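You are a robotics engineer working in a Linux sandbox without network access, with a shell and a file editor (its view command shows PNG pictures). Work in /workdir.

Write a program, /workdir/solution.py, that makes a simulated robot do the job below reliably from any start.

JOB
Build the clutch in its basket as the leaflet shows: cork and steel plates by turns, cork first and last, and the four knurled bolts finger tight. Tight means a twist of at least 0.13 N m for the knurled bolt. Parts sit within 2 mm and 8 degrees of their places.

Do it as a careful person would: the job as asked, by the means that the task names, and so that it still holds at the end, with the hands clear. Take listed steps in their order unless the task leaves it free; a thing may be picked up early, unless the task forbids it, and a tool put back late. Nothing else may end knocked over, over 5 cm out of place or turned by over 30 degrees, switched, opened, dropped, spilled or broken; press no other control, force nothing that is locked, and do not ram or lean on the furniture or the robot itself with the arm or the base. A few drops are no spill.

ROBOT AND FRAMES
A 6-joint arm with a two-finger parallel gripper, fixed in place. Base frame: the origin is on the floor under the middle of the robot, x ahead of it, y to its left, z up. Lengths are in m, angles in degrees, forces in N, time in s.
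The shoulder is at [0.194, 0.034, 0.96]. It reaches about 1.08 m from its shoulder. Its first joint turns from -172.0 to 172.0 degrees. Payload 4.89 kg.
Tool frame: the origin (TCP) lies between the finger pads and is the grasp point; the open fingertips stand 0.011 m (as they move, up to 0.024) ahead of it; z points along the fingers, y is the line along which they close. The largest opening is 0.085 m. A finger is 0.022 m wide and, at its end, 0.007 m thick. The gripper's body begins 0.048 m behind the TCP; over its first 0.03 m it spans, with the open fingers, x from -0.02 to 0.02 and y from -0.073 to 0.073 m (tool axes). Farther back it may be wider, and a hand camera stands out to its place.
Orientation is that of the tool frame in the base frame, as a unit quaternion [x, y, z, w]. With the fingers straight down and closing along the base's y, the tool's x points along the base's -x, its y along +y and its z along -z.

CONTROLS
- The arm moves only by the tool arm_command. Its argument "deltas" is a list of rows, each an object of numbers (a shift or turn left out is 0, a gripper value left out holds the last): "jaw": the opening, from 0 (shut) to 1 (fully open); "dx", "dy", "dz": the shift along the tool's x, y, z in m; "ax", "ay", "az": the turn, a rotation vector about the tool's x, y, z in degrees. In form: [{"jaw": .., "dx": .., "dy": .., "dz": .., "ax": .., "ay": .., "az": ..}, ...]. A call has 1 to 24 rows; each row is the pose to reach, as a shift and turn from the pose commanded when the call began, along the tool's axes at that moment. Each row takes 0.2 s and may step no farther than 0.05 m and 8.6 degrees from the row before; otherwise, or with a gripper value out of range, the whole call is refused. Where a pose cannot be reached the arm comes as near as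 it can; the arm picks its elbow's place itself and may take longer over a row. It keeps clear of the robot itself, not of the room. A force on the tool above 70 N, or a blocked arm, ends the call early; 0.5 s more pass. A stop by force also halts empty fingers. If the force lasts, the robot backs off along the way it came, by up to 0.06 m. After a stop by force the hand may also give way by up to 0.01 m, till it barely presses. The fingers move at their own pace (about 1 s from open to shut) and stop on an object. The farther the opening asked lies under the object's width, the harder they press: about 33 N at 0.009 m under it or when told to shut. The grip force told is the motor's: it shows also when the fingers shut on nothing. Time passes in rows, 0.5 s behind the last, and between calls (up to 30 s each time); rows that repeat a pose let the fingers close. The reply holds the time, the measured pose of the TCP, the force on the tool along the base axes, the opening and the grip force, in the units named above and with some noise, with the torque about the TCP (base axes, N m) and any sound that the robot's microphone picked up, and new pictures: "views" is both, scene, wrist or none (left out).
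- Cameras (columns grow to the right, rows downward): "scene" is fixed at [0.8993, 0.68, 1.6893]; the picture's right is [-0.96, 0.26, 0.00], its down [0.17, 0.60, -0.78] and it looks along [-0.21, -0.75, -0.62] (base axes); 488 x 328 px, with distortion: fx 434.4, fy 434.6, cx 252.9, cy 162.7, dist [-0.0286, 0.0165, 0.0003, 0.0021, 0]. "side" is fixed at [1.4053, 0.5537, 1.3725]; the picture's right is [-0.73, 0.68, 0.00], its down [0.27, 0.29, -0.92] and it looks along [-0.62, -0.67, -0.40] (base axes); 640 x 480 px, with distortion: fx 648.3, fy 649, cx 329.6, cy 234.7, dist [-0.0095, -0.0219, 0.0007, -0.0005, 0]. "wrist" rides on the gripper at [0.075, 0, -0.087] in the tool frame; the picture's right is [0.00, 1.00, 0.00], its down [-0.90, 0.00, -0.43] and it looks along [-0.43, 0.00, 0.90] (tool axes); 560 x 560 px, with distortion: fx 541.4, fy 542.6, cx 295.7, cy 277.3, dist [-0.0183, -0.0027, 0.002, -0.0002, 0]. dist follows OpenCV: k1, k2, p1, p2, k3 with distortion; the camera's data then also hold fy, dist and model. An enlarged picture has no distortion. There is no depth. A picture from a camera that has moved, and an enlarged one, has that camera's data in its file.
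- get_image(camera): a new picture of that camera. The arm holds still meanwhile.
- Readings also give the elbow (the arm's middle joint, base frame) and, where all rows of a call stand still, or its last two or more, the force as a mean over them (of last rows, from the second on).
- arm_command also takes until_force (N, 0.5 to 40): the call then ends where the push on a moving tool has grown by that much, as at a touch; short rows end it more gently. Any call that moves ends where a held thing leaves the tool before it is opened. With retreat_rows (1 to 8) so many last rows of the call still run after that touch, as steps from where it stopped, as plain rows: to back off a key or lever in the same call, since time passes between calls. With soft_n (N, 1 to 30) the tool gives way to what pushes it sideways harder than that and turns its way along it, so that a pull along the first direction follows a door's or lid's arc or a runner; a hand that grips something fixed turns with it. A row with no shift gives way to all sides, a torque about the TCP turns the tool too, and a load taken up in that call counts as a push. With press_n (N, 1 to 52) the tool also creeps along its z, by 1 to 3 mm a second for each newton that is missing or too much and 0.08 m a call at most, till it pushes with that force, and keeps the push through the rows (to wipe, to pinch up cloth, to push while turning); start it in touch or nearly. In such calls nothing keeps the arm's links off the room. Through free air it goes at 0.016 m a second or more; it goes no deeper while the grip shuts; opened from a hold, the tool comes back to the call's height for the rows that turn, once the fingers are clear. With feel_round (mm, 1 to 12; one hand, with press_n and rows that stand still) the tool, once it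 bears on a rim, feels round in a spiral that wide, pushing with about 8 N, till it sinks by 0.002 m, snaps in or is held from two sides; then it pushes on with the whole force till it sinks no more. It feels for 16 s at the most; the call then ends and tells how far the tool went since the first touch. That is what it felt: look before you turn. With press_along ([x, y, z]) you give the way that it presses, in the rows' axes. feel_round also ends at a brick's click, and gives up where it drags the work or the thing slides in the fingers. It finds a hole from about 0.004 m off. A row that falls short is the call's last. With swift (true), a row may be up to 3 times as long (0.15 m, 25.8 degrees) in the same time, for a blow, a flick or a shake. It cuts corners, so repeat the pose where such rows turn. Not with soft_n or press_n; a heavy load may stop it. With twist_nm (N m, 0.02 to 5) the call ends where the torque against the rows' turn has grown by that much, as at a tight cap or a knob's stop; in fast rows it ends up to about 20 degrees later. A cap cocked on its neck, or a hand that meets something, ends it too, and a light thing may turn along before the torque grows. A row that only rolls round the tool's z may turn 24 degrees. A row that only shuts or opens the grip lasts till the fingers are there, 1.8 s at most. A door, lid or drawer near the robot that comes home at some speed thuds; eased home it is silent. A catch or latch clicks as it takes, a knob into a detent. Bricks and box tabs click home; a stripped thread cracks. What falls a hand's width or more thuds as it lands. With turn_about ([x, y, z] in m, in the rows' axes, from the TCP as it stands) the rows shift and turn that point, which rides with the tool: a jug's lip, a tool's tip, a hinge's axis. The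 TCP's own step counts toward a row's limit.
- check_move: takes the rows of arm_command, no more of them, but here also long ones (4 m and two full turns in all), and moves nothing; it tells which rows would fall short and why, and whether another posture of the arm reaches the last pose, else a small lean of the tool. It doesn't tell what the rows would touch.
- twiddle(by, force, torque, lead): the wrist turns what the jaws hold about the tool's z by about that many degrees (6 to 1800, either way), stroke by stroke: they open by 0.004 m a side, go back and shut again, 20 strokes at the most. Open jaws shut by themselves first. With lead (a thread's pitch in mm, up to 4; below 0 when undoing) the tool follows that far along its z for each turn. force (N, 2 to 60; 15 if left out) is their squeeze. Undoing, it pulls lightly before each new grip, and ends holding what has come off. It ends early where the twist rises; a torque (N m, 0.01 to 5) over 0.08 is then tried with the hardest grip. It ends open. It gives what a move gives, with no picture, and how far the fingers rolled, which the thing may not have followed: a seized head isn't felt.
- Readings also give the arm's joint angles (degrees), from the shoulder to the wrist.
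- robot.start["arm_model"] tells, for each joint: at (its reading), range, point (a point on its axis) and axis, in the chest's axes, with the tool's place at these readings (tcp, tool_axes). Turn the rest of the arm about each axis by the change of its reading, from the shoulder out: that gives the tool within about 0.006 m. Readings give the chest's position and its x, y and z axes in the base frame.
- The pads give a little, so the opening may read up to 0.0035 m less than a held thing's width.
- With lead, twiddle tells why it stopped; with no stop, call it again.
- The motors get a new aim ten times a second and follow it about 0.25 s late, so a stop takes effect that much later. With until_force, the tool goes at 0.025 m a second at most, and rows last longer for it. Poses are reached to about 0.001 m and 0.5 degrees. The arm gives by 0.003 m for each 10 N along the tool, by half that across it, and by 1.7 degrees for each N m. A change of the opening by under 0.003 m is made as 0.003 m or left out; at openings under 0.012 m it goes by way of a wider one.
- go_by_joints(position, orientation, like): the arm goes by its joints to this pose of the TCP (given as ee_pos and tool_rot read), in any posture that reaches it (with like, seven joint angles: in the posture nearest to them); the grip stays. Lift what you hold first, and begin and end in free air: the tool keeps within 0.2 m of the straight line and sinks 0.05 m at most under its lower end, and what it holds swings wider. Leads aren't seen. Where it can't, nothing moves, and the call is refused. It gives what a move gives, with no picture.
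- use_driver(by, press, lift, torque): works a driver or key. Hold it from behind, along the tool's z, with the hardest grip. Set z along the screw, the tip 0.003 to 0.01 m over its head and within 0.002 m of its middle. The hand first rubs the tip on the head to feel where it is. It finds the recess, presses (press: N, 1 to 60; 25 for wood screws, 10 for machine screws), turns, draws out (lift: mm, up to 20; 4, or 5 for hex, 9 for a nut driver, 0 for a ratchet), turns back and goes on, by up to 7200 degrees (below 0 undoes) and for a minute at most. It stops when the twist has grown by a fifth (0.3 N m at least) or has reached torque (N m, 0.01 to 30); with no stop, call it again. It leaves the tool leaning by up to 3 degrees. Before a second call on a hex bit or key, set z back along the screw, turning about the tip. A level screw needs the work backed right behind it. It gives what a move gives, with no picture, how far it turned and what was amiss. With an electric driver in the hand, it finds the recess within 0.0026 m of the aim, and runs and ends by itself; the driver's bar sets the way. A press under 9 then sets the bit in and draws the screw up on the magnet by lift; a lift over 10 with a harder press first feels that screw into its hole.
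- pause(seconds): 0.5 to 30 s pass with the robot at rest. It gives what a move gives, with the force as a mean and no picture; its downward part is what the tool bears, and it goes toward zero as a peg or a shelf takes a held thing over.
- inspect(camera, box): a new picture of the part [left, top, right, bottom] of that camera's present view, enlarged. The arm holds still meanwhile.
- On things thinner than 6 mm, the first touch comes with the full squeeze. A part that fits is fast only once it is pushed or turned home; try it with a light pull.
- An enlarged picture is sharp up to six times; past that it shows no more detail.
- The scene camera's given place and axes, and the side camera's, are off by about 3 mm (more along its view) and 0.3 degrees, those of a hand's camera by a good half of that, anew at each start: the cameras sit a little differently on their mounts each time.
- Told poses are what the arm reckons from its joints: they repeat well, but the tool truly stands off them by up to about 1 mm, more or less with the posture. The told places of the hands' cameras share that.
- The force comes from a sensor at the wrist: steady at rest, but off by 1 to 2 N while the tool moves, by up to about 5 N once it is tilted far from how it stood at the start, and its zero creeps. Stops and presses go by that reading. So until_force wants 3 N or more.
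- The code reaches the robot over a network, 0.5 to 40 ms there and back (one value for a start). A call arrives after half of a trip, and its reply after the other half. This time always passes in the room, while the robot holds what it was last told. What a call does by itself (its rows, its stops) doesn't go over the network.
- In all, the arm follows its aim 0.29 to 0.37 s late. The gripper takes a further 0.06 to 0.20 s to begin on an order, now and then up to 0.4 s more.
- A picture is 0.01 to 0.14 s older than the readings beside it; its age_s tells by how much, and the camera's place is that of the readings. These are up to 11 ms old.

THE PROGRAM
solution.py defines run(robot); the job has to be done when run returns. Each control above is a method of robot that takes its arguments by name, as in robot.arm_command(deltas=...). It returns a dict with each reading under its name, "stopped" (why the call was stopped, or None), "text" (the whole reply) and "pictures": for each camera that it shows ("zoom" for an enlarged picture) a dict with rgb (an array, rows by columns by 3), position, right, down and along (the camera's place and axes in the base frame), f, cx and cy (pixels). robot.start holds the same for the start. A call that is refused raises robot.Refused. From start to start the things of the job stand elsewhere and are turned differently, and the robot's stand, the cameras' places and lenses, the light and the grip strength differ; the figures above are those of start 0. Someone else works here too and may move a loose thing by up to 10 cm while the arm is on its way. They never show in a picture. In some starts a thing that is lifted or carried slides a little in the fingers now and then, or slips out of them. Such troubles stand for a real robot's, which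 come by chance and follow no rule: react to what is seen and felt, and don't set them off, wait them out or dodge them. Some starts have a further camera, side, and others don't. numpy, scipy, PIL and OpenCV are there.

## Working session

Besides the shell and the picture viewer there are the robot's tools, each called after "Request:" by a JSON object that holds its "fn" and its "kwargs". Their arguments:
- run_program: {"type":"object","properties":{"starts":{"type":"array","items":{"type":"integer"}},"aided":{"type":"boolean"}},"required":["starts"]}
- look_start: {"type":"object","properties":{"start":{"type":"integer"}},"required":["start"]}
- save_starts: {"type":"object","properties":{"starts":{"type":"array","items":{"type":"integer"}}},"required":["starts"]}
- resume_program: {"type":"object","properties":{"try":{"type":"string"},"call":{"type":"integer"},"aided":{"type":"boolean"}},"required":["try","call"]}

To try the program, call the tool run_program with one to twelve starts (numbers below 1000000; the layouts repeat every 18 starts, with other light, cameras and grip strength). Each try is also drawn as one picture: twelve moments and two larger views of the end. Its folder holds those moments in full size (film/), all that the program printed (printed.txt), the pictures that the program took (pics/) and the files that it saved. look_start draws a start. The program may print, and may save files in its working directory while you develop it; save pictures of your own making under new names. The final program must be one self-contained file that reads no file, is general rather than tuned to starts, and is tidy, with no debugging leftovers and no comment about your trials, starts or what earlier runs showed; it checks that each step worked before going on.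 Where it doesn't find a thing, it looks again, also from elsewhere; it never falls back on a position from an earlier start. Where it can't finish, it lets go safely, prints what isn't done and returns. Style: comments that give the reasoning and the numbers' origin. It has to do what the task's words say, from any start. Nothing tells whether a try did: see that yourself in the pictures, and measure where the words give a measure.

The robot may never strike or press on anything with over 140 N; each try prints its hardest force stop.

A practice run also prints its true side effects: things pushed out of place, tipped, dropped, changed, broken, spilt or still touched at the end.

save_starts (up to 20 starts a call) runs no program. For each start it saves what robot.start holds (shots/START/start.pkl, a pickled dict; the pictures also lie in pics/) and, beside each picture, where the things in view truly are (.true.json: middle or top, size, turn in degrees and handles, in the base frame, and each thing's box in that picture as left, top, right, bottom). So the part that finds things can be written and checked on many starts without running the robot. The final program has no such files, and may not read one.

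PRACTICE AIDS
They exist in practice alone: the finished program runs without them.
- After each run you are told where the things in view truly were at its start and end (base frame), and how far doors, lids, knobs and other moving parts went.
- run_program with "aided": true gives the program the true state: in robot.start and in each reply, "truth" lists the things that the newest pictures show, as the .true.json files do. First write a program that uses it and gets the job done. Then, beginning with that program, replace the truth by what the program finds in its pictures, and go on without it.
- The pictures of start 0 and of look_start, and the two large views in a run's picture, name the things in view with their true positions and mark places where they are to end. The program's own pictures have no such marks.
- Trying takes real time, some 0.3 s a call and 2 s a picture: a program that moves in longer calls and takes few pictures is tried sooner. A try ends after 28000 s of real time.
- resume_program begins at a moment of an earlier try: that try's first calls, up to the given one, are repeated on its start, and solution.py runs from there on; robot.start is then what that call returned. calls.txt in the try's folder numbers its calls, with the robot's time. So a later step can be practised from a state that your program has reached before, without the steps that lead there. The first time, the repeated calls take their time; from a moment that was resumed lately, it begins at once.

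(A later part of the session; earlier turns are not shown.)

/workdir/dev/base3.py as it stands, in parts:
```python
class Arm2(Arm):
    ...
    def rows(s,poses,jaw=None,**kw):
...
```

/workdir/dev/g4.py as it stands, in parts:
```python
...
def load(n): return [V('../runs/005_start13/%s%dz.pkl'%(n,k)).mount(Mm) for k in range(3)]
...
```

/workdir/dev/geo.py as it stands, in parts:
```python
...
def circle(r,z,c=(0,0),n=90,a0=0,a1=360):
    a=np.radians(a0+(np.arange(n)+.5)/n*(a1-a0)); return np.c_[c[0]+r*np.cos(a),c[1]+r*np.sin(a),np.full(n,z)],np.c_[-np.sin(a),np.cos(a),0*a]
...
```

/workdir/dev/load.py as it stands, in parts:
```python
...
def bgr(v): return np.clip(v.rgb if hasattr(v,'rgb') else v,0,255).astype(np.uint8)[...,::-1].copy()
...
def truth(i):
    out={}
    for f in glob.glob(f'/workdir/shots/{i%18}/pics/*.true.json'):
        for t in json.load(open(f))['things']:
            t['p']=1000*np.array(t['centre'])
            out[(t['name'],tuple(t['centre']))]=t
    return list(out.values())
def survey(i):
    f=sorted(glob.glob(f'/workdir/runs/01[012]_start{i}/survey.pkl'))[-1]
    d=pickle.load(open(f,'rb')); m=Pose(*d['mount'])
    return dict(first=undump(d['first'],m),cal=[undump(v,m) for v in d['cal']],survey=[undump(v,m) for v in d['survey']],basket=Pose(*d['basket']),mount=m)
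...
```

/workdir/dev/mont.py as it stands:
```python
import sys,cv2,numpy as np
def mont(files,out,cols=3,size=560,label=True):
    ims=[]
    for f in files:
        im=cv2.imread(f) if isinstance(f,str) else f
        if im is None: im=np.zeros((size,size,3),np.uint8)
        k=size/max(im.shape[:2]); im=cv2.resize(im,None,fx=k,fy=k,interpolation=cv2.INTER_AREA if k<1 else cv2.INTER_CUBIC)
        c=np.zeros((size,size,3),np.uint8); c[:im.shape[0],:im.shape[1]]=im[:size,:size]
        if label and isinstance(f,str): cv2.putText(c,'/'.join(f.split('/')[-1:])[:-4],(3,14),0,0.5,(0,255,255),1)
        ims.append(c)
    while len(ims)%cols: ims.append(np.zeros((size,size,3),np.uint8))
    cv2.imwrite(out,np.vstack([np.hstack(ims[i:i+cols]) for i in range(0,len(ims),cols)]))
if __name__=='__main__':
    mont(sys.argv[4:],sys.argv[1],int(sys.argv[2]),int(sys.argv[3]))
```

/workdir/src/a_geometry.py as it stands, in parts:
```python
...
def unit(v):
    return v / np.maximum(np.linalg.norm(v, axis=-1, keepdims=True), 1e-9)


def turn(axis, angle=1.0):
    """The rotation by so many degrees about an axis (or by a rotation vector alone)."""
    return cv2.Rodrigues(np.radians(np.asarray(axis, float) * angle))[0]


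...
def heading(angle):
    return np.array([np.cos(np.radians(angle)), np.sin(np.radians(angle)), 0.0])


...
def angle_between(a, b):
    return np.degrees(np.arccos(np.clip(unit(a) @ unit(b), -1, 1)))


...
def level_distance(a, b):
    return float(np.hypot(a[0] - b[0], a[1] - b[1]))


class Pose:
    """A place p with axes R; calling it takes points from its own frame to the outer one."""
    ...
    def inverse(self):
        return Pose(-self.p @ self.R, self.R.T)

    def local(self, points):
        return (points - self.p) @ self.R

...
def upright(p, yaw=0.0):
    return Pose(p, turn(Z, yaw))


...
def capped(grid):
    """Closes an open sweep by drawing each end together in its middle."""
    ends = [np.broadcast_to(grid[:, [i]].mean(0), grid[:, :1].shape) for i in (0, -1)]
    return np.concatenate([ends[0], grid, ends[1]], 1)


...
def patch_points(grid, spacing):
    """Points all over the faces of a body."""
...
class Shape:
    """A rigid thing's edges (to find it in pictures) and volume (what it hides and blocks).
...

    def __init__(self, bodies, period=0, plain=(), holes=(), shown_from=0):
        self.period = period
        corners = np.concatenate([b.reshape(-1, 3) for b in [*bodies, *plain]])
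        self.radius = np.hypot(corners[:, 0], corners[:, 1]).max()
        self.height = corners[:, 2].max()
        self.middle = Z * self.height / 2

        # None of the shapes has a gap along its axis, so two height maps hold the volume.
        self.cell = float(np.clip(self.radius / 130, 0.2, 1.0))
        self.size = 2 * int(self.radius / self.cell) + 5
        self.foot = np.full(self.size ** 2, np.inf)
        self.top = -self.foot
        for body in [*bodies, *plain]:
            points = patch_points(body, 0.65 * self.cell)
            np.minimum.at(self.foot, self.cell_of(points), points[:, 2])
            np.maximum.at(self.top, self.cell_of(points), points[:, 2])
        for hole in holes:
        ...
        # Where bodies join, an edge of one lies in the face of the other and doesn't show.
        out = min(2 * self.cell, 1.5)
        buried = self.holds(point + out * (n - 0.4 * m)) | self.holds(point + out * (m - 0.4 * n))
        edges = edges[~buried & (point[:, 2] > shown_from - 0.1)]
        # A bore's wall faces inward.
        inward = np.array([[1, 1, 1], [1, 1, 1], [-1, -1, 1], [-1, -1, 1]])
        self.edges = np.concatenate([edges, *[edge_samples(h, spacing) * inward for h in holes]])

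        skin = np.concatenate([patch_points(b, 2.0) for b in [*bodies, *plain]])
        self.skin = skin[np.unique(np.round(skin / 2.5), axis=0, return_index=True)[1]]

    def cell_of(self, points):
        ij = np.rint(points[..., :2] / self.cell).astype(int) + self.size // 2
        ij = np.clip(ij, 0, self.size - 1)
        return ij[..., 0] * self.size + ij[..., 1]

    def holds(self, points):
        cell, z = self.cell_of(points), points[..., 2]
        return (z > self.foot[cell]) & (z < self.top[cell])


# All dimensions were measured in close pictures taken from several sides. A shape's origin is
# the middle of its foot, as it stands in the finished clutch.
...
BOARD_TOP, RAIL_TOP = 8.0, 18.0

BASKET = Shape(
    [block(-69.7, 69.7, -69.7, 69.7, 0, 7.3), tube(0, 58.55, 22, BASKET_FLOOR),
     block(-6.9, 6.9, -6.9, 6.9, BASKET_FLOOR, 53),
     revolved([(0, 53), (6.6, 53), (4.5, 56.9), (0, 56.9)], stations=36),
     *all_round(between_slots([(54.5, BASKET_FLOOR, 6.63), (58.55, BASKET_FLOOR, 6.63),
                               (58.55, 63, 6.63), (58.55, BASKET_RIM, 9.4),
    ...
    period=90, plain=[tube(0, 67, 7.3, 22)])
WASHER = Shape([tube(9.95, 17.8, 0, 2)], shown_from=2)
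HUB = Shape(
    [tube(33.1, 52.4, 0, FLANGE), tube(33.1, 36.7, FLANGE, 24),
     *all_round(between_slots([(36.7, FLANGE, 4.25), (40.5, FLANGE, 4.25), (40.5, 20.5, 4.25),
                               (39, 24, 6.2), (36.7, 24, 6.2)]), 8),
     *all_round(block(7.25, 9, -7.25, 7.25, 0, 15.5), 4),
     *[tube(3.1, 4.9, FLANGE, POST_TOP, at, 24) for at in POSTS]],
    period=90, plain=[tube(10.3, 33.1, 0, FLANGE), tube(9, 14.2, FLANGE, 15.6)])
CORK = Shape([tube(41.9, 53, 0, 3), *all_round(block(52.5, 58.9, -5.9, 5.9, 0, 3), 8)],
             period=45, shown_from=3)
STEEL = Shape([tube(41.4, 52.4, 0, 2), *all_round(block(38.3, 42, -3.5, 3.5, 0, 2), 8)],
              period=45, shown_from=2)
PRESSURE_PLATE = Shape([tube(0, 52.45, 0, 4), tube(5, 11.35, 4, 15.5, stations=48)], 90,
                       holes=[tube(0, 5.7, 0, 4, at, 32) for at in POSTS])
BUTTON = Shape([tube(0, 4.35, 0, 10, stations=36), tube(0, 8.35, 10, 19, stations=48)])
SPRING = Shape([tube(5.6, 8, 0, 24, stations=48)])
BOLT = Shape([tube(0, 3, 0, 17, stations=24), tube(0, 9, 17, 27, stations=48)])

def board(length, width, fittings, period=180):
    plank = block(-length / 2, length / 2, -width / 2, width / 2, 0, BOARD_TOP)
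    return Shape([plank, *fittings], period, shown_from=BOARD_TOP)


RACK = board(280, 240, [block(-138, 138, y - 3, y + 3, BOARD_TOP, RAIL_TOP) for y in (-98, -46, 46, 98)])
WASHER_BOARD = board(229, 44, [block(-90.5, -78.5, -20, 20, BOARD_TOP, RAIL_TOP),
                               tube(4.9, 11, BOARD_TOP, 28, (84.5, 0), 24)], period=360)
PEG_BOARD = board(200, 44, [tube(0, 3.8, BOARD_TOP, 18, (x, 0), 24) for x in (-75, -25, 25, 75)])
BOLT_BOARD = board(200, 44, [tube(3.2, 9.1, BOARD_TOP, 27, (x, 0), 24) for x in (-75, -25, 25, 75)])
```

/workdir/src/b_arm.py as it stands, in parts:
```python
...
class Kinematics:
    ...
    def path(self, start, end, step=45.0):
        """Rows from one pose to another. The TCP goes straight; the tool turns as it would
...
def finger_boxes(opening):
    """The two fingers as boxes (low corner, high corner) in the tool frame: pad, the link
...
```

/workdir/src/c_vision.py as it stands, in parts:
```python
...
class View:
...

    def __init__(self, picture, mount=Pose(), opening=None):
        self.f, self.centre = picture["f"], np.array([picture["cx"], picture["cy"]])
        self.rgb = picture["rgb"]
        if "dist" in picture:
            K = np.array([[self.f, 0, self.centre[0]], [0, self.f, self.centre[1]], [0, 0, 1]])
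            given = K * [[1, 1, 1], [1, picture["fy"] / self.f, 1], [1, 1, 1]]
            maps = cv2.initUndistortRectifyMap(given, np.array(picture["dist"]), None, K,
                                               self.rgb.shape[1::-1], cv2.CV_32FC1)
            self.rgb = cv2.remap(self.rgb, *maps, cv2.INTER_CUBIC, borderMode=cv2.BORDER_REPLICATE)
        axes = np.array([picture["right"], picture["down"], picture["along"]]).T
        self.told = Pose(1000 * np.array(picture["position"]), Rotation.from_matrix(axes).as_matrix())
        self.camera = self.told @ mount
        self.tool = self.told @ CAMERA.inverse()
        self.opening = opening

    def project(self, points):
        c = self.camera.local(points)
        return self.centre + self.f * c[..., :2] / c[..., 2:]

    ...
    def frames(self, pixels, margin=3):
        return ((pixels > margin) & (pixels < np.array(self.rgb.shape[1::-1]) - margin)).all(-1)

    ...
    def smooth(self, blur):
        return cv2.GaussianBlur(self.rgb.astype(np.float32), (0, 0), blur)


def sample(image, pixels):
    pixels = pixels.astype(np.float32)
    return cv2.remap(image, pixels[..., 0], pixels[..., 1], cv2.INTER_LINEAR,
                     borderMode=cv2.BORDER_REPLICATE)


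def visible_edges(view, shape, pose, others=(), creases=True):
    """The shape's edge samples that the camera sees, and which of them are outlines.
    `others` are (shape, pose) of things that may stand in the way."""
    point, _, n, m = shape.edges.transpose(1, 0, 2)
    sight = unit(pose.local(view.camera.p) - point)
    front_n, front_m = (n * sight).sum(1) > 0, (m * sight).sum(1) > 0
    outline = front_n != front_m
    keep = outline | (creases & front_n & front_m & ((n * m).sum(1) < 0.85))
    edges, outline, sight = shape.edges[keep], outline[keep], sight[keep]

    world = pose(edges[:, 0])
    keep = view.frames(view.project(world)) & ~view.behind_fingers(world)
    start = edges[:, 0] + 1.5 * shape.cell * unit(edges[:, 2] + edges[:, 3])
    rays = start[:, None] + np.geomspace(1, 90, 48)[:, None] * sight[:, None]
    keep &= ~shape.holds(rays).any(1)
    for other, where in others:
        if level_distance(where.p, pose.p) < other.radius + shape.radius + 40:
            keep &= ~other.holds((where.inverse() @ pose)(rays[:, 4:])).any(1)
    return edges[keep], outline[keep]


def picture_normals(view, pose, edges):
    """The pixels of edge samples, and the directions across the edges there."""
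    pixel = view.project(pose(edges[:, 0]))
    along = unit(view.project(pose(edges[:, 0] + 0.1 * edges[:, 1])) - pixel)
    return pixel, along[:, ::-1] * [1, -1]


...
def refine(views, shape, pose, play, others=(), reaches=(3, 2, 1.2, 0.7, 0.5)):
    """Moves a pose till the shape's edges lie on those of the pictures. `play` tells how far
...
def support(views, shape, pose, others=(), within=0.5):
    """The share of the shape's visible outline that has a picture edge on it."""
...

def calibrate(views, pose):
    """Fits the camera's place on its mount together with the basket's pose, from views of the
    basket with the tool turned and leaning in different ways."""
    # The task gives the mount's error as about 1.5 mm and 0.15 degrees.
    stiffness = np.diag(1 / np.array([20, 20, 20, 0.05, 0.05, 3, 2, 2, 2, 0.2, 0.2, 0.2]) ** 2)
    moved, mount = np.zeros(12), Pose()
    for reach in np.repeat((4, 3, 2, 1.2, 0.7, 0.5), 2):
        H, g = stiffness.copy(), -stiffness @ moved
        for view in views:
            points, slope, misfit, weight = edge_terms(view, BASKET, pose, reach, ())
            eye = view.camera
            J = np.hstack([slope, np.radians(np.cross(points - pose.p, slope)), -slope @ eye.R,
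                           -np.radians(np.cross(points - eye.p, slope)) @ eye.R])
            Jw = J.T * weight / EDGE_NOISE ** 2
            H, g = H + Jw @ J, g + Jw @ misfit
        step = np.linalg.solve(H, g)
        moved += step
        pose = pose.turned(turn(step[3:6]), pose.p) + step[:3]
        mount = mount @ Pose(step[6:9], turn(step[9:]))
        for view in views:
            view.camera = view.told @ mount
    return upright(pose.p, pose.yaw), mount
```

View /workdir/pics/m1.png

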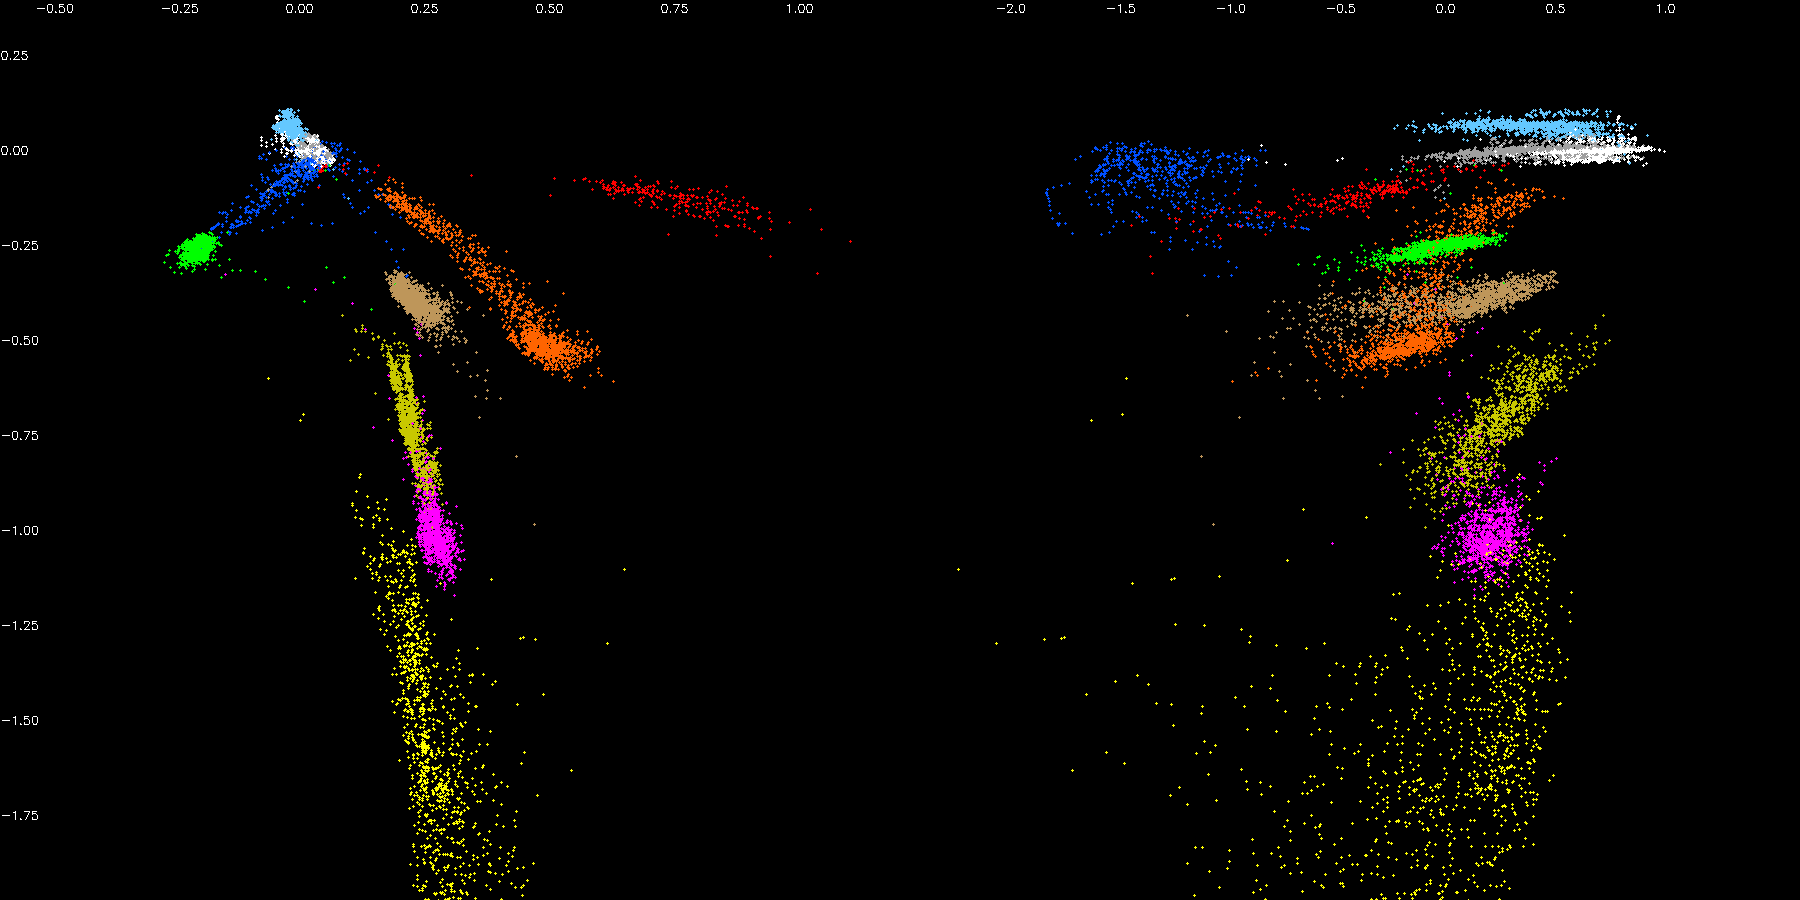

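```bash
cd /workdir && python3 - <<'E'
s=open('/workdir/src/a_geometry.py').read()
s=s.replace('''    def __init__(self, bodies, period=0, plain=(), holes=(), shown_from=0):
        self.period = period
''','''    def __init__(self, name, colours, bodies, period=0, plain=(), holes=(), shown_from=0):
        self.name, self.colours, self.period = name, colours, period
''')
s=s.replace("self.cell = float(np.clip(self.radius / 130, 0.2, 1.0))","self.cell = max(self.radius / 130, 0.2)")
s=s.replace('''        skin = np.concatenate([patch_points(b, 2.0) for b in [*bodies, *plain]])
        self.skin = skin[np.unique(np.round(skin / 2.5), axis=0, return_index=True)[1]]
''','''        self.mesh = float(np.clip(self.radius / 25, 1.5, max(2.5, self.height / 25)))
        skin = np.concatenate([patch_points(b, 0.8 * self.mesh) for b in [*bodies, *plain]])
        self.skin = skin[np.unique(np.round(skin / self.mesh), axis=0, return_index=True)[1]]
        for hole in holes:
            self.skin = self.skin[np.isfinite(self.top[self.cell_of(self.skin)])]
''')
s=s.replace('''# All dimensions were''','''class Thing:
    def __init__(self, shape, pose):
        self.shape, self.pose = shape, pose

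    @property
    def centre(self):
        return self.pose(self.shape.middle)

    @property
    def skin(self):
        return self.pose(self.shape.skin)


UNSEEN, GREEN, WOOD, BROWN, BRASS, YELLOW, GREY, BLACK, RED, MIXED = range(10)

# All dimensions were''')
s=s.replace("BASKET = Shape(\n",'BASKET = Shape(\n    "basket", [GREY, RED, BLACK],\n')
s=s.replace("WASHER = Shape(",'WASHER = Shape("thrust washer", [BRASS, YELLOW], ')
s=s.replace("HUB = Shape(\n",'HUB = Shape(\n    "hub", [GREY],\n')
s=s.replace("CORK = Shape(",'CORK = Shape("cork plate", [BROWN, GREY],\n             ')
s=s.replace("STEEL = Shape(",'STEEL = Shape("steel plate", [GREY],\n              ')
s=s.replace("PRESSURE_PLATE = Shape(",'PRESSURE_PLATE = Shape("pressure plate", [BRASS, YELLOW],\n                       ')
s=s.replace("BUTTON = Shape(",'BUTTON = Shape("thrust button", [GREY],\n               ')
s=s.replace("SPRING = Shape(",'SPRING = Shape("spring", [YELLOW, BRASS], ')
s=s.replace("BOLT = Shape(",'BOLT = Shape("bolt", [BLACK],\n             ')
s=s.replace("return Shape([plank, *fittings]",'return Shape("board", [WOOD], [plank, *fittings]')
s+='''# An A3 sheet that leans back by 27 degrees; its origin is the middle of its lower edge.
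LEAFLET = Shape("leaflet", [GREY], [capped(np.array(
    [[(x, y, z) for y in (-212, 212)] for x, z in ((-160, 0), (0, 0), (-130, 270), (-140, 270))], float))])
'''
open('/workdir/src/a_geometry.py','w').write(s)

s=open('/workdir/src/c_vision.py').read()
s=s.replace('''    for other, where in others:
        if level_distance(where.p, pose.p) < other.radius + shape.radius + 40:
            keep &= ~other.holds((where.inverse() @ pose)(rays[:, 4:])).any(1)
''','''    for other in others:
        if level_distance(other.pose.p, pose.p) < other.shape.radius + shape.radius + 30:
            keep[keep] = ~other.shape.holds((other.pose.inverse() @ pose)(rays[keep, 4:])).any(1)
''').replace("`others` are (shape, pose) of things that","`others` are things that")
s=s.replace('''    def __init__(self, picture, mount=Pose(), opening=None):
''','''    def __init__(self, picture, mount=Pose(), opening=None, cast=None):
''').replace('''        self.opening = opening
''','''        self.opening, self.cast = opening, cast
''')
s=s.replace('''

def sample(image''','''
    @functools.lru_cache(maxsize=4)
    def grain(self, blur):
        """The direction of the edges (as cosine and sine of twice their normal's angle), with a
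        length of 1 at a clear edge and 0 where there is none, spread out by a blur."""
        gx, gy = (cv2.Sobel(self.smooth(max(0.8, blur / 2)), cv2.CV_32F, *d) for d in ((1, 0), (0, 1)))
        xx, yy, xy = (gx * gx).sum(2), (gy * gy).sum(2), (gx * gy).sum(2)
        faint = (36 / max(1, blur / 2)) ** 2
        return cv2.GaussianBlur(np.dstack([xx - yy, 2 * xy]) / (xx + yy + faint)[..., None], (0, 0), blur)

    def tints(self):
        """Red against green, blue against green, and brightness, as logarithms."""
        r, g, b = np.moveaxis(np.log(self.smooth(0.8) + 4), 2, 0)
        return np.dstack([r - g, b - g, g])

    def own_cast(self):
        """The light's and camera's colour cast, from the green bench, whose tints are -0.2 and
        -0.25 where steel shows grey. A warm or cold cast hardly changes their sum."""
        tints = self.tints().reshape(-1, 3)
        red, blue, light = tints.T
        green = (red + blue < -0.32) & (abs(red - blue) < 0.6) & (light > 3.6)
        return np.median(tints[green], 0) + [0.2, 0.25, 0] if green.mean() > 0.02 else np.array([0, 0, 4.7])

    @functools.cached_property
    def labels(self):
        """The material at each pixel. The limits lie midway between the materials' tints."""
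        cast = self.own_cast() if self.cast is None else self.cast
        red, blue, light = np.moveaxis(self.tints() - cast, 2, 0)
        labels = np.select(
            [(red > 0.36) & (blue > -0.45 * red),
             (light < -0.75) & (blue > -0.3) & (red > -0.16) | (light < -1.15) & (blue > -0.4),
             (red < -0.1) & (blue < -0.13) & (blue > -0.5),
             (abs(red - 0.01) < 0.11) & (blue > -0.13),
             blue < -1.15,
             (red > 0.05) & (blue < np.maximum(0.3 * light - 0.62, -0.7)),
             (red > 0.17) & (blue > -1.3 * red),
             (red > 0.12) & (blue < -0.24)],
            [RED, BLACK, GREEN, GREY, YELLOW, BRASS, BROWN, WOOD], MIXED).astype(np.uint8)
        for box in [] if self.opening is None else finger_boxes(self.opening):
            corners = self.tool(list(itertools.product(*(box + [[-1.5], [1.5]]).T)))
            # What lies beside or behind the lens is out of the picture anyway.
            corners += np.outer(np.clip(10 - self.camera.local(corners)[:, 2], 0, None), self.camera.axis)
            cv2.fillConvexPoly(labels, cv2.convexHull(self.project(corners).astype(np.int32)), UNSEEN)
        return labels

    def silhouette(self, thing, margin=0.0):
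        points = thing.skin
        pixels = self.project(points[self.camera.local(points)[:, 2] > 20])
        mask = np.zeros(self.rgb.shape[:2], np.uint8)
        u, v = pixels[self.frames(pixels, 0)].astype(int).T
        mask[v, u] = 1
        scale = self.f / max(self.camera.local(points)[:, 2].min(), 80)
        size = 2 * round((0.6 * thing.shape.mesh + margin) * scale) + 1
        return cv2.dilate(mask, cv2.getStructuringElement(cv2.MORPH_ELLIPSE, (size, size))) > 0


def sample(image''')
s=s.replace('''def calibrate(''','''def colour_share(views, shape, pose, others=()):
    """The share of the shape's visible surface that has its colour."""
    points = pose(thinned(shape.skin, 400))
    hits = [np.zeros(3)]
    for view in views:
        rays = points[:, None] + np.arange(3, 60, 1.5)[:, None] * unit(view.camera.p - points)[:, None]
        pixels = view.project(points)
        seen = view.frames(pixels)
        for other in others:
            if level_distance(other.pose.p, pose.p) < other.shape.radius + shape.radius + 30:
                seen &= ~other.shape.holds(other.pose.local(rays)).any(1)
        labels = view.labels[tuple(np.rint(pixels[seen]).astype(int).T[::-1])]
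        hits.append(np.isin(labels[labels != UNSEEN], shape.colours))
    return float(np.concatenate(hits).mean())


def thinned(rows, count):
    return rows[np.random.default_rng(0).permutation(len(rows))[:count]]


def best_guesses(views, shape, guesses, shifts, blur, others=(), count=4):
    """Tries each guessed pose at each shift, by edges and colour; gives the best few."""
    scores = np.zeros((len(guesses), len(shifts)))
    skin = thinned(shape.skin, 40)
    for view in views:
        centre = guesses[0](shape.middle)
        grain = view.grain(round(max(blur * view.scale(centre), 0.8), 1))
        paint = cv2.blur(np.isin(view.labels, shape.colours).astype(np.float32), (3, 3))
        for score, pose in zip(scores, guesses):
            edges = thinned(visible_edges(view, shape, pose, others, most=300)[0], 60)
            if len(edges) > 10:
                centre = pose(shape.middle)
                moved = (view.project(centre + shifts) - view.project(centre))[:, None]
                pixel, normal = picture_normals(view, pose, edges)
                double = np.stack([normal[:, 0] ** 2 - normal[:, 1] ** 2, 2 * normal.prod(1)], 1)
                score += sample(grain, pixel + moved).reshape(len(shifts), -1) @ double.ravel() / len(edges)
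                score += 0.5 * sample(paint, view.project(pose(skin)) + moved).mean(1)
    return [guesses[i] + shifts[scores[i].argmax()] for i in np.argsort(-scores.max(1))[:count]]


def calibrate(''')
s=s.replace("def visible_edges(view, shape, pose, others=(), creases=True):","def visible_edges(view, shape, pose, others=(), creases=True, most=900):")
s=s.replace('''    edges, outline, sight = shape.edges[keep], outline[keep], sight[keep]
''','''    keep = np.flatnonzero(keep)[:most]  # the samples are stored in random order
    edges, outline, sight = shape.edges[keep], outline[keep], sight[keep]
''')
s=s.replace("thinned(visible_edges(view, shape, pose, others, most=300)[0], 60)","visible_edges(view, shape, pose, others, most=160)[0][:70]")
s=s.replace("thinned(shape.skin, 400)","shape.skin[:400]").replace("thinned(shape.skin, 40)","shape.skin[:40]")
a=s.index("def thinned("); b=s.index("def best_guesses")
s=s[:a]+s[b:]
open('/workdir/src/c_vision.py','w').write(s)
s=open('/workdir/src/a_geometry.py').read()
s=s.replace('''            self.skin = self.skin[np.isfinite(self.top[self.cell_of(self.skin)])]
''','''            self.skin = self.skin[np.isfinite(self.top[self.cell_of(self.skin)])]
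        # In random order, so that the first few are a fair sample.
        self.edges, self.skin = map(np.random.default_rng(0).permutation, (self.edges, self.skin))
''')
open('/workdir/src/a_geometry.py','w').write(s)
E
cat > src/d_bench.py <<'E'


# --------------------------------------------------------------------------------------------
# Finding the things on the bench
# --------------------------------------------------------------------------------------------

SMALL = (BUTTON, SPRING, BOLT)


def tilts(*angles, step):
    """Turns that lay the upright axis over by these angles, toward all sides."""
    return [turn(heading(a), angle) for angle in angles
            for a in np.linspace(0, 360, max(1, round(360 * np.sin(np.radians(angle)) / step)), False)]


def lattice(level, step, heights=(0,)):
    across = np.arange(-level, level + step / 2, step)
    return np.array(list(itertools.product(across, across, heights)), float)


def likeness(views, shape, pose, others):
    """How well a pose explains the pictures, from 0 to 1: by edges, less where the colour is
    wrong. Half a part in its own colour is enough, as bright metal mirrors what is round it."""
    colour = colour_share(views, shape, pose, others)
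    return support(views, shape, pose, others) * min(1, 0.2 + 1.6 * colour)


def identify(views, shape, centre, table, others=(), spread=6.0):
    """How a part lies whose middle is about at `centre`: its pose and likeness."""
    def at(R):
        return Pose(centre - R @ shape.middle, R)

    if shape in SMALL:
        lying = tilts(0, 22, 48, 70, 90, step=21) + ([] if shape is SPRING else tilts(112, 180, step=30))
        shifts = lattice(spread, 1.5, np.arange(-spread, spread + 1, 2))
        guesses = best_guesses(views, shape, [at(R) for R in lying], shifts, 0.9, others, 6)
        poses = [refine(views, shape, pose, (3, 3, 12, 12), others, (2, 1.2, 0.7)) for pose in guesses]
    else:
        guesses = [at(R) + Z * dz for R in tilts(0, 8, 17, step=7) for dz in (-7, 0, 7)]
        poses = []
        for pose in best_guesses(views, shape, guesses, lattice(spread, 2, (-2, 2)), 1.6, others, 2):
            pose = refine(views, shape, pose, (4, 5, 6, 0.1), others, (4, 2.6))
            if shape.period:
                turned = [pose @ upright(0 * Z, a) for a in np.arange(0, shape.period, 3)]
                pose, = best_guesses(views, shape, turned, lattice(1, 1), 1.0, others, 1)
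            poses.append(refine(views, shape, pose, (3, 4, 4, 4), others, (2, 1.2, 0.7)))
    # Nothing lies under the bench's top.
    poses = [pose for pose in poses if pose(shape.skin)[:, 2].min() > table - 3] or poses[:1]
    scores = [likeness(views, shape, pose, others) for pose in poses]
    return poses[np.argmax(scores)], max(scores)


class Plan:
    """The bench from above, in the basket's frame, put together from the pictures' labels."""
    CELL = 1.5
    CORNER, SIZE = np.array([-420.0, -780.0]), (1040, 520)

    def __init__(self, views, basket):
        self.views, self.basket = views, basket
        self.labels = [view.labels.copy() for view in views]

    def place(self, cell, height=0.0):
        return self.basket([*self.CORNER + self.CELL * np.asarray(cell), height])

    def hide(self, thing, margin=1.0):
        for view, labels in zip(self.views, self.labels):
            labels[view.silhouette(thing, margin)] = UNSEEN

    def share(self, colours, height):
        """Per cell, the share of the pictures that show one of the colours at that height."""
        hits = seen = 0
        for view, labels in zip(self.views, self.labels):
            K = np.array([[view.f, 0, view.centre[0]], [0, view.f, view.centre[1]], [0, 0, 1]])
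            origin, row, column = (view.camera.local(self.place(c, height)) for c in ((0, 0), (1, 0), (0, 1)))
            warped = cv2.warpPerspective(labels, K @ np.array([column - origin, row - origin, origin]).T,
                                         self.SIZE, flags=cv2.INTER_NEAREST | cv2.WARP_INVERSE_MAP)
            hits = hits + np.isin(np.arange(256), colours).astype(np.uint8)[warped]
            seen = seen + (warped != UNSEEN).astype(np.uint8)
        return hits.astype(np.float32) / np.maximum(seen, 1), seen > 0

    def ring(self, share, inner, outer):
        """The mean of a map over a ring round each cell."""
        n = int(outer / self.CELL) + 1
        radius = self.CELL * np.hypot(*np.mgrid[-n:n + 1, -n:n + 1])
        kernel = ((radius >= inner) & (radius <= outer)).astype(np.float32)
        return cv2.filter2D(share, -1, kernel / kernel.sum())

    def views_of(self, point, radius, count=3):
        """The pictures that show most of what is round a point."""
        round_it = point + np.array([r * heading(a) for r in (radius, radius / 2) for a in range(0, 360, 30)])

        def shown(i):
            pixels = self.views[i].project(round_it)
            u, v = pixels[self.views[i].frames(pixels)].astype(int).T
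            return (self.views[i].labels[v, u] != UNSEEN).sum() / len(round_it)
        order = sorted(range(len(self.views)),
                       key=lambda i: np.linalg.norm(self.views[i].camera.p - point) / 3000 - shown(i))
        return [self.views[i] for i in order[:count] if shown(i) > 0.3 or i == order[0]]


def find_leaflet(plan):
    """The leaflet's stand, by the lower edge of the large patch that hides the bench behind
    the basket; None if there is no such patch."""
    bench, seen = plan.share([GREEN, WOOD], 0)
    patch = (cv2.blur(bench, (5, 5)) < 0.3) & (plan.ring(plan.share([GREEN], 0)[0], 0, 250) > 0.2)
    patch[int((-110 - plan.CORNER[0]) / plan.CELL):] = False
    parts, count = ndimage.label(cv2.morphologyEx(np.uint8(patch), cv2.MORPH_OPEN, np.ones((9, 9))))
    paper = ndimage.sum(plan.share([GREY], 0)[0], parts, np.arange(count + 1))[1:]
    if not count or paper.max() < 2000:
        return None
    points = plan.CORNER + plan.CELL * np.argwhere((parts == paper.argmax() + 1) & seen)

    def front(yaw):
        ahead = points @ heading(yaw)[:2]
        return points[ahead > np.percentile(ahead, 99.8) - 5]
    yaw = max(np.arange(-50, 50, 0.5), key=lambda a: len(front(a)))
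    along = front(yaw) @ heading(yaw + 90)[:2]
    middle = heading(yaw) * (points @ heading(yaw)[:2]).max() + heading(yaw + 90) * (along.min() + along.max()) / 2
    return Thing(LEAFLET, plan.basket @ upright(middle, yaw))


def find_boards(plan, others):
    """The wooden boards: the rectangle of each size that holds most wood with least round it."""
    wood, seen = plan.share([WOOD], BOARD_TOP)
    green = plan.share([GREEN], BOARD_TOP)[0]
    wood, green = (cv2.resize(m, None, fx=0.5, fy=0.5, interpolation=cv2.INTER_AREA) for m in (wood, green))
    cell, boards = 2 * plan.CELL, []
    for shapes in ([RACK], [RACK], [WASHER_BOARD], [PEG_BOARD, BOLT_BOARD], [PEG_BOARD, BOLT_BOARD]):
        size = shapes[0].skin[:, :2].max(0)
        n = int(shapes[0].radius / cell) + 5
        cells = cell * np.dstack([*np.mgrid[-n:n + 1, -n:n + 1], np.zeros((2 * n + 1,) * 2)])
        best = (0, None, None)
        for yaw in range(0, 180, 3):
            beyond = (abs(cells @ turn(Z, yaw))[..., :2] - size).max(2)
            inside, rim = (np.float32(m / m.sum()) for m in (beyond < 0, (beyond > 0) & (beyond < 9)))
            score = cv2.filter2D(wood - 2 * green, -1, inside) + cv2.filter2D(green - wood, -1, rim) / 2
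            if score.max() > best[0]:
                best = score.max(), np.unravel_index(score.argmax(), score.shape), yaw
        if best[0] < 0.4:
            continue
        place = plan.place(2 * np.array(best[1]) + 0.5)
        views = plan.views_of(place, shapes[0].radius, 4)
        fits = [Thing(shape, refine(views, shape, upright(place, plan.basket.yaw + best[2] + half),
                                    (4, 0.1, 0.01, 2), others, (4, 2.4, 1.5)))
                for shape in shapes for half in range(0, shape.period, 180)]
        boards.append(max(fits, key=lambda t: support(views, t.shape, t.pose, others)))
        row, column = np.rint((plan.basket.local(boards[-1].skin)[:, :2] - plan.CORNER) / cell).astype(int).T
        taken = np.zeros(wood.shape, np.uint8)
        cv2.fillConvexPoly(taken, cv2.convexHull(np.int32([column, row]).T), 1)
        wood[cv2.dilate(taken, np.ones((3, 3))) > 0] = 0
    return boards


# How a part shows in the plan: its colours, the heights of its middle at which to look, the
# ring that it fills and the ring that it leaves free.
MARKS = {PRESSURE_PLATE: ([BRASS, YELLOW], (8, 22), (0, 50), (56, 62)),
         HUB: ([GREY], (6, 22), (0, 50), (56, 62)),
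         CORK: ([BROWN], (3, 20), (43, 52), (30, 38)),
         STEEL: ([GREY], (3, 20), (43, 51), (28, 35)),
         WASHER: ([BRASS, YELLOW], (2, 10, 19), (11, 17), (20, 24)),
         SPRING: ([YELLOW], (10, 20, 30), (0, 8), (17, 22)),
         BOLT: ([BLACK], (9, 18, 32), (0, 8), (18, 23)),
         BUTTON: ([GREY], (9, 18, 27, 37), (0, 6), (15, 20))}


def find_things(views, basket, known, wanted):
    """Surveys the bench: gives its furniture (boards and leaflet) and the loose parts, of each
    shape at most as many as `wanted` says. `known` things aren't looked for."""
    plan = Plan(views, basket)
    green = np.uint8(cv2.blur(plan.share([GREEN], 0)[0], (9, 9)) > 0.9)
    parts, count = ndimage.label(green)
    top = np.argwhere(parts == np.bincount(parts.ravel())[1:].argmax() + 1)
    bench = cv2.fillConvexPoly(0 * green, cv2.convexHull(np.int32(top[:, ::-1])), 1)
    bench = cv2.dilate(bench, np.ones((9, 9)))

    for thing in known:
        plan.hide(thing)
    furniture = [thing for thing in [find_leaflet(plan)] if thing]
    for thing in furniture:
        plan.hide(thing, 8)
    furniture += find_boards(plan, known)

    loose = []
    for shape, (colours, heights, filled, free) in MARKS.items():
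        shares = [plan.share(colours, height)[0] for height in heights if wanted[shape]]
        scores = np.array([bench * (plan.ring(s, *filled) - 0.7 * plan.ring(s, *free)) for s in shares])
        found = []
        for _ in range(wanted[shape] and wanted[shape] + 3):
            level, *cell = np.unravel_index(scores.argmax(), scores.shape)
            if scores.max() < 0.15 or sum(like > 0.5 for like, _ in found) == wanted[shape]:
                break
            for score in scores:
                cv2.circle(score, (int(cell[1]), int(cell[0])), int(1.2 * filled[1] ** 0.85), 0, -1)
            centre = plan.place(cell, heights[level])
            if shape in (HUB, PRESSURE_PLATE):  # these show by their foot, a button by its top
                centre += shape.middle - 4 * Z
            near = plan.views_of(centre, shape.radius + 5)
            pose, like = identify(near, shape, centre, basket.p[2], known + furniture + loose)
            thing = Thing(shape, pose)
            print("  ", shape.name, centre.round(), thing.centre.round(), round(like, 2), len(near)) if DEBUG else 0
            if like > 0.22 and all(np.linalg.norm(thing.centre - t.centre) > 10 for _, t in found):
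                found.append((like, thing))
        for _, thing in sorted(found, key=lambda f: -f[0])[:wanted[shape]]:
            loose.append(thing)
            plan.hide(thing)
    return furniture, loose
E
cat > dev/t_find.py <<'E'
exec(open('/workdir/dev/load.py').read())
import time
DEBUG='-v' in sys.argv
NAMES={'thrust washer':WASHER,'clutch hub':HUB,'pressure plate':PRESSURE_PLATE,'cork plate':CORK,'steel plate':STEEL,'thrust button':BUTTON,'clutch spring':SPRING,'knurled bolt':BOLT}
wanted={WASHER:1,HUB:1,PRESSURE_PLATE:1,CORK:4,STEEL:3,BUTTON:1,SPRING:4,BOLT:4}
def recal(i):
    import os
    d=survey(i); f=f'/tmp/cal{i}.pkl'
    if not os.path.exists(f):
        b,m=calibrate(d['cal'],d['basket']); b2,m2=b,m
        for v in d['cal']: v.camera=v.told
        b,m=calibrate(d['cal'],b); pickle.dump((b.p,b.R,m.p,m.R),open(f,'wb'))
    bp,bR,mp,mR=pickle.load(open(f,'rb')); d['basket']=Pose(bp,bR); d['mount']=Pose(mp,mR)
    cast=np.median([v.own_cast() for v in d['survey']],0)
    for v in d['cal']+d['survey']+[d['first']]: v.camera=v.told@d['mount']; v.cast=cast
    return d
def draw(d,things,k=1.2):
    b=d['basket']; xs=np.arange(-330,260,1/k); ys=np.arange(-650,650,1/k)
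    P=b(np.stack([*np.meshgrid(xs,ys,indexing='ij'),np.full((len(xs),len(ys)),12)],-1))
    out=np.zeros(P.shape,np.float32); best=np.full(P.shape[:2],1e9)
    for v in d['survey']+[d['first']]:
        px=v.project(P); ok=v.frames(px)&(sample(v.labels,px)>0)
        c=np.where(ok,np.linalg.norm(P-v.camera.p,axis=2),2e9); m=c<best
        out[m]=sample(v.rgb,px)[m]; best[m]=c[m]
    im=bgr(out)
    for t in things:
        for p in b.local(t.pose(t.shape.edges[(t.shape.edges[:,2]*t.shape.edges[:,3]).sum(1)<.5,0])): cv2.circle(im,(int((p[1]+650)*k),int((p[0]+330)*k)),0,(255,0,255) if t.shape in wanted else (255,0,0),-1)
    return im
if __name__=='__main__':
  ims=[]
  for i in [int(a) for a in sys.argv[1:] if a[0]!='-']:
    d=recal(i); t0=time.time(); b=d['basket']
    fur,loose=find_things(d['survey']+[d['first']],b,[Thing(BASKET,b)],wanted)
    s=''
    for t in truth(i):
        sh=NAMES[t['name']]; c=[x for x in loose if x.shape is sh]
        if not c: s+=f' MISSING {sh.name};'; continue
        x=min(c,key=lambda x:np.linalg.norm(x.centre-t['p'])); e=np.linalg.norm(x.centre-t['p']); tl=angle_between(x.pose.axis,Z)
        if e>3 or abs(tl-t['tilt'])>6: s+=f" {sh.name} {(x.centre-t['p']).round(1)} tilt {tl:.0f}/{t['tilt']};"
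    print(i,'%.1fs'%(time.time()-t0),len(fur),[sum(x.shape is sh for x in loose) for sh in wanted],'bolts',[round(angle_between(x.pose.axis,Z)) for x in loose if x.shape is BOLT],s,flush=True)
    if '-p' in sys.argv: ims.append(draw(d,fur+loose))
  if ims: cv2.imwrite('pics/m1.png',np.vstack(ims))
E
python3 dev/t_find.py 17 6 -v -p
```

```text
   pressure plate [ 417. -637.  752.] [ 419. -638.  755.] 0.38 3
   pressure plate [ 374. -661.  752.] [ 380. -654.  760.] 0.1 3
   pressure plate [ 456. -605.  752.] [ 448. -612.  747.] 0.08 3
   pressure plate [ 393. -593.  766.] [ 400. -601.  753.] 0.07 3
   hub [ 462. -257.  766.] [ 459. -250.  760.] 0.25 3
   hub [ 423. -225.  766.] [ 429. -220.  761.] 0.14 2
   hub [994. 138. 782.] [1004.  143.  779.] 0.03 1
   hub [926. 204. 782.] [922. 210. 783.] 0.04 1
   cork plate [ 726. -273.  760.] [ 726. -273.  757.] 0.74 2
   cork plate [ 624. -171.  760.] [ 624. -171.  757.] 0.72 1
   cork plate [ 832. -167.  760.] [ 832. -167.  758.] 0.64 3
   cork plate [730. -65. 760.] [730. -65. 758.] 0.66 2
   steel plate [ 478. -502.  760.] [ 477. -502.  757.] 0.9 3
   steel plate [ 386. -392.  760.] [ 385. -392.  757.] 0.95 2
   steel plate [ 270. -487.  760.] [ 269. -487.  759.] 0.95 2
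   thrust washer [ 746. -391.  759.] [ 746. -391.  759.] 0.76 2
   spring [1025. -213.  750.] [1029. -215.  752.] 0.8 1
   spring [ 957. -260.  750.] [ 958. -260.  751.] 0.92 2
   spring [1015. -208.  770.] [1022. -211.  760.] 0.94 1
   spring [597. -89. 770.] [595. -87. 765.] 0.79 1
   bolt [ 201. -752.  749.] [ 205. -756.  748.] 0.73 2
   bolt [ 308. -689.  749.] [ 313. -693.  749.] 0.71 3
   bolt [ 201. -741.  772.] [ 204. -748.  763.] 0.31 2
   bolt [ 305. -332.  772.] [ 297. -328.  772.] 0.44 1
   bolt [ 299. -684.  772.] [ 304. -686.  764.] 0.43 2
   bolt [ 158. -615.  758.] [ 153. -609.  751.] 0.76 1
   bolt [ 205. -627.  758.] [ 205. -631.  753.] 0.71 1
   thrust button [ 309. -387.  749.] [ 315. -389.  756.] 0.57 2
17 18.0s 6 [1, 1, 1, 4, 3, 1, 4, 4] bolts [86, 81, 89, 87]  hub [-0.3  5.1 -4.4] tilt 16/0; pressure plate [ 0.6 -0.1 -3.4] tilt 10/12; thrust button [-0.5 -0.3 -1.9] tilt 7/0; spring [-166.8 -159.7   13.2] tilt 4/0; spring [ 3.  -1.1 -0.3] tilt 25/0; spring [ 2.2 -2.7 13.2] tilt 4/0; bolt [-0.9  0.3 -5.7] tilt 86/90;
   pressure plate [ 315. -683.  766.] [ 315. -684.  762.] 0.59 3
   hub [ 413. -407.  766.] [ 417. -411.  755.] 0.23 3
   hub [867.  49. 782.] [869.  55. 790.] 0.01 1
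   hub [ -72. -849.  782.] [ -80. -857.  787.] 0.01 1
   hub [  12. -935.  782.] [   3. -942.  789.] 0.02 2
   cork plate [ 655. -416.  760.] [ 655. -416.  756.] 0.75 2
   cork plate [ 760. -309.  760.] [ 761. -310.  758.] 0.74 3
   cork plate [ 553. -314.  760.] [ 553. -313.  758.] 0.71 2
   cork plate [ 660. -208.  760.] [ 659. -207.  758.] 0.68 2
   steel plate [ 313. -554.  760.] [ 313. -554.  758.] 0.9 2
   steel plate [ 207. -659.  760.] [ 207. -660.  758.] 0.95 3
   steel plate [ 416. -654.  760.] [ 415. -656.  757.] 0.92 3
   thrust washer [ 672. -541.  759.] [ 672. -543.  757.] 0.79 2
   spring [ 807. -415.  750.] [ 807. -415.  751.] 0.93 3
   spring [ 864. -150.  750.] [ 866. -150.  752.] 0.89 2
   spring [ 796. -413.  770.] [ 804. -414.  757.] 0.67 3
   spring [742. -19. 750.] [743. -16. 754.] 0.95 1
   spring [ 854. -150.  770.] [ 866. -150.  753.] 0.89 2
   spring [ 803. -405.  770.] [ 799. -412.  770.] 0.39 3
   spring [ 875. -150.  750.] [ 866. -150.  752.] 0.88 2
   bolt [ 247. -867.  758.] [ 244. -866.  748.] 0.75 2
   bolt [  92. -816.  749.] [  95. -823.  748.] 0.78 2
   bolt [ 241. -859.  772.] [ 241. -862.  757.] 0.54 2
   bolt [  99. -808.  772.] [  93. -809.  763.] 0.33 2
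   bolt [ 101. -653.  749.] [  97. -650.  742.] 0.56 2
   thrust button [ 642. -671.  749.] [ 642. -670.  749.] 0.62 2
6 17.2s 6 [1, 1, 1, 4, 3, 1, 4, 4] bolts [86, 91, 26, 28]  thrust washer [ 0.  -0.9 -2. ] tilt 7/0; hub [ 3.  -3.5 -9.3] tilt 15/0; thrust button [ 0.6 -2.  -1.5] tilt 9/0; spring [0.7 1.6 2. ] tilt 15/0; spring [59.7 54.6  2. ] tilt 15/0; bolt [ 4.2 -1.  -7.2] tilt 26/90;
```

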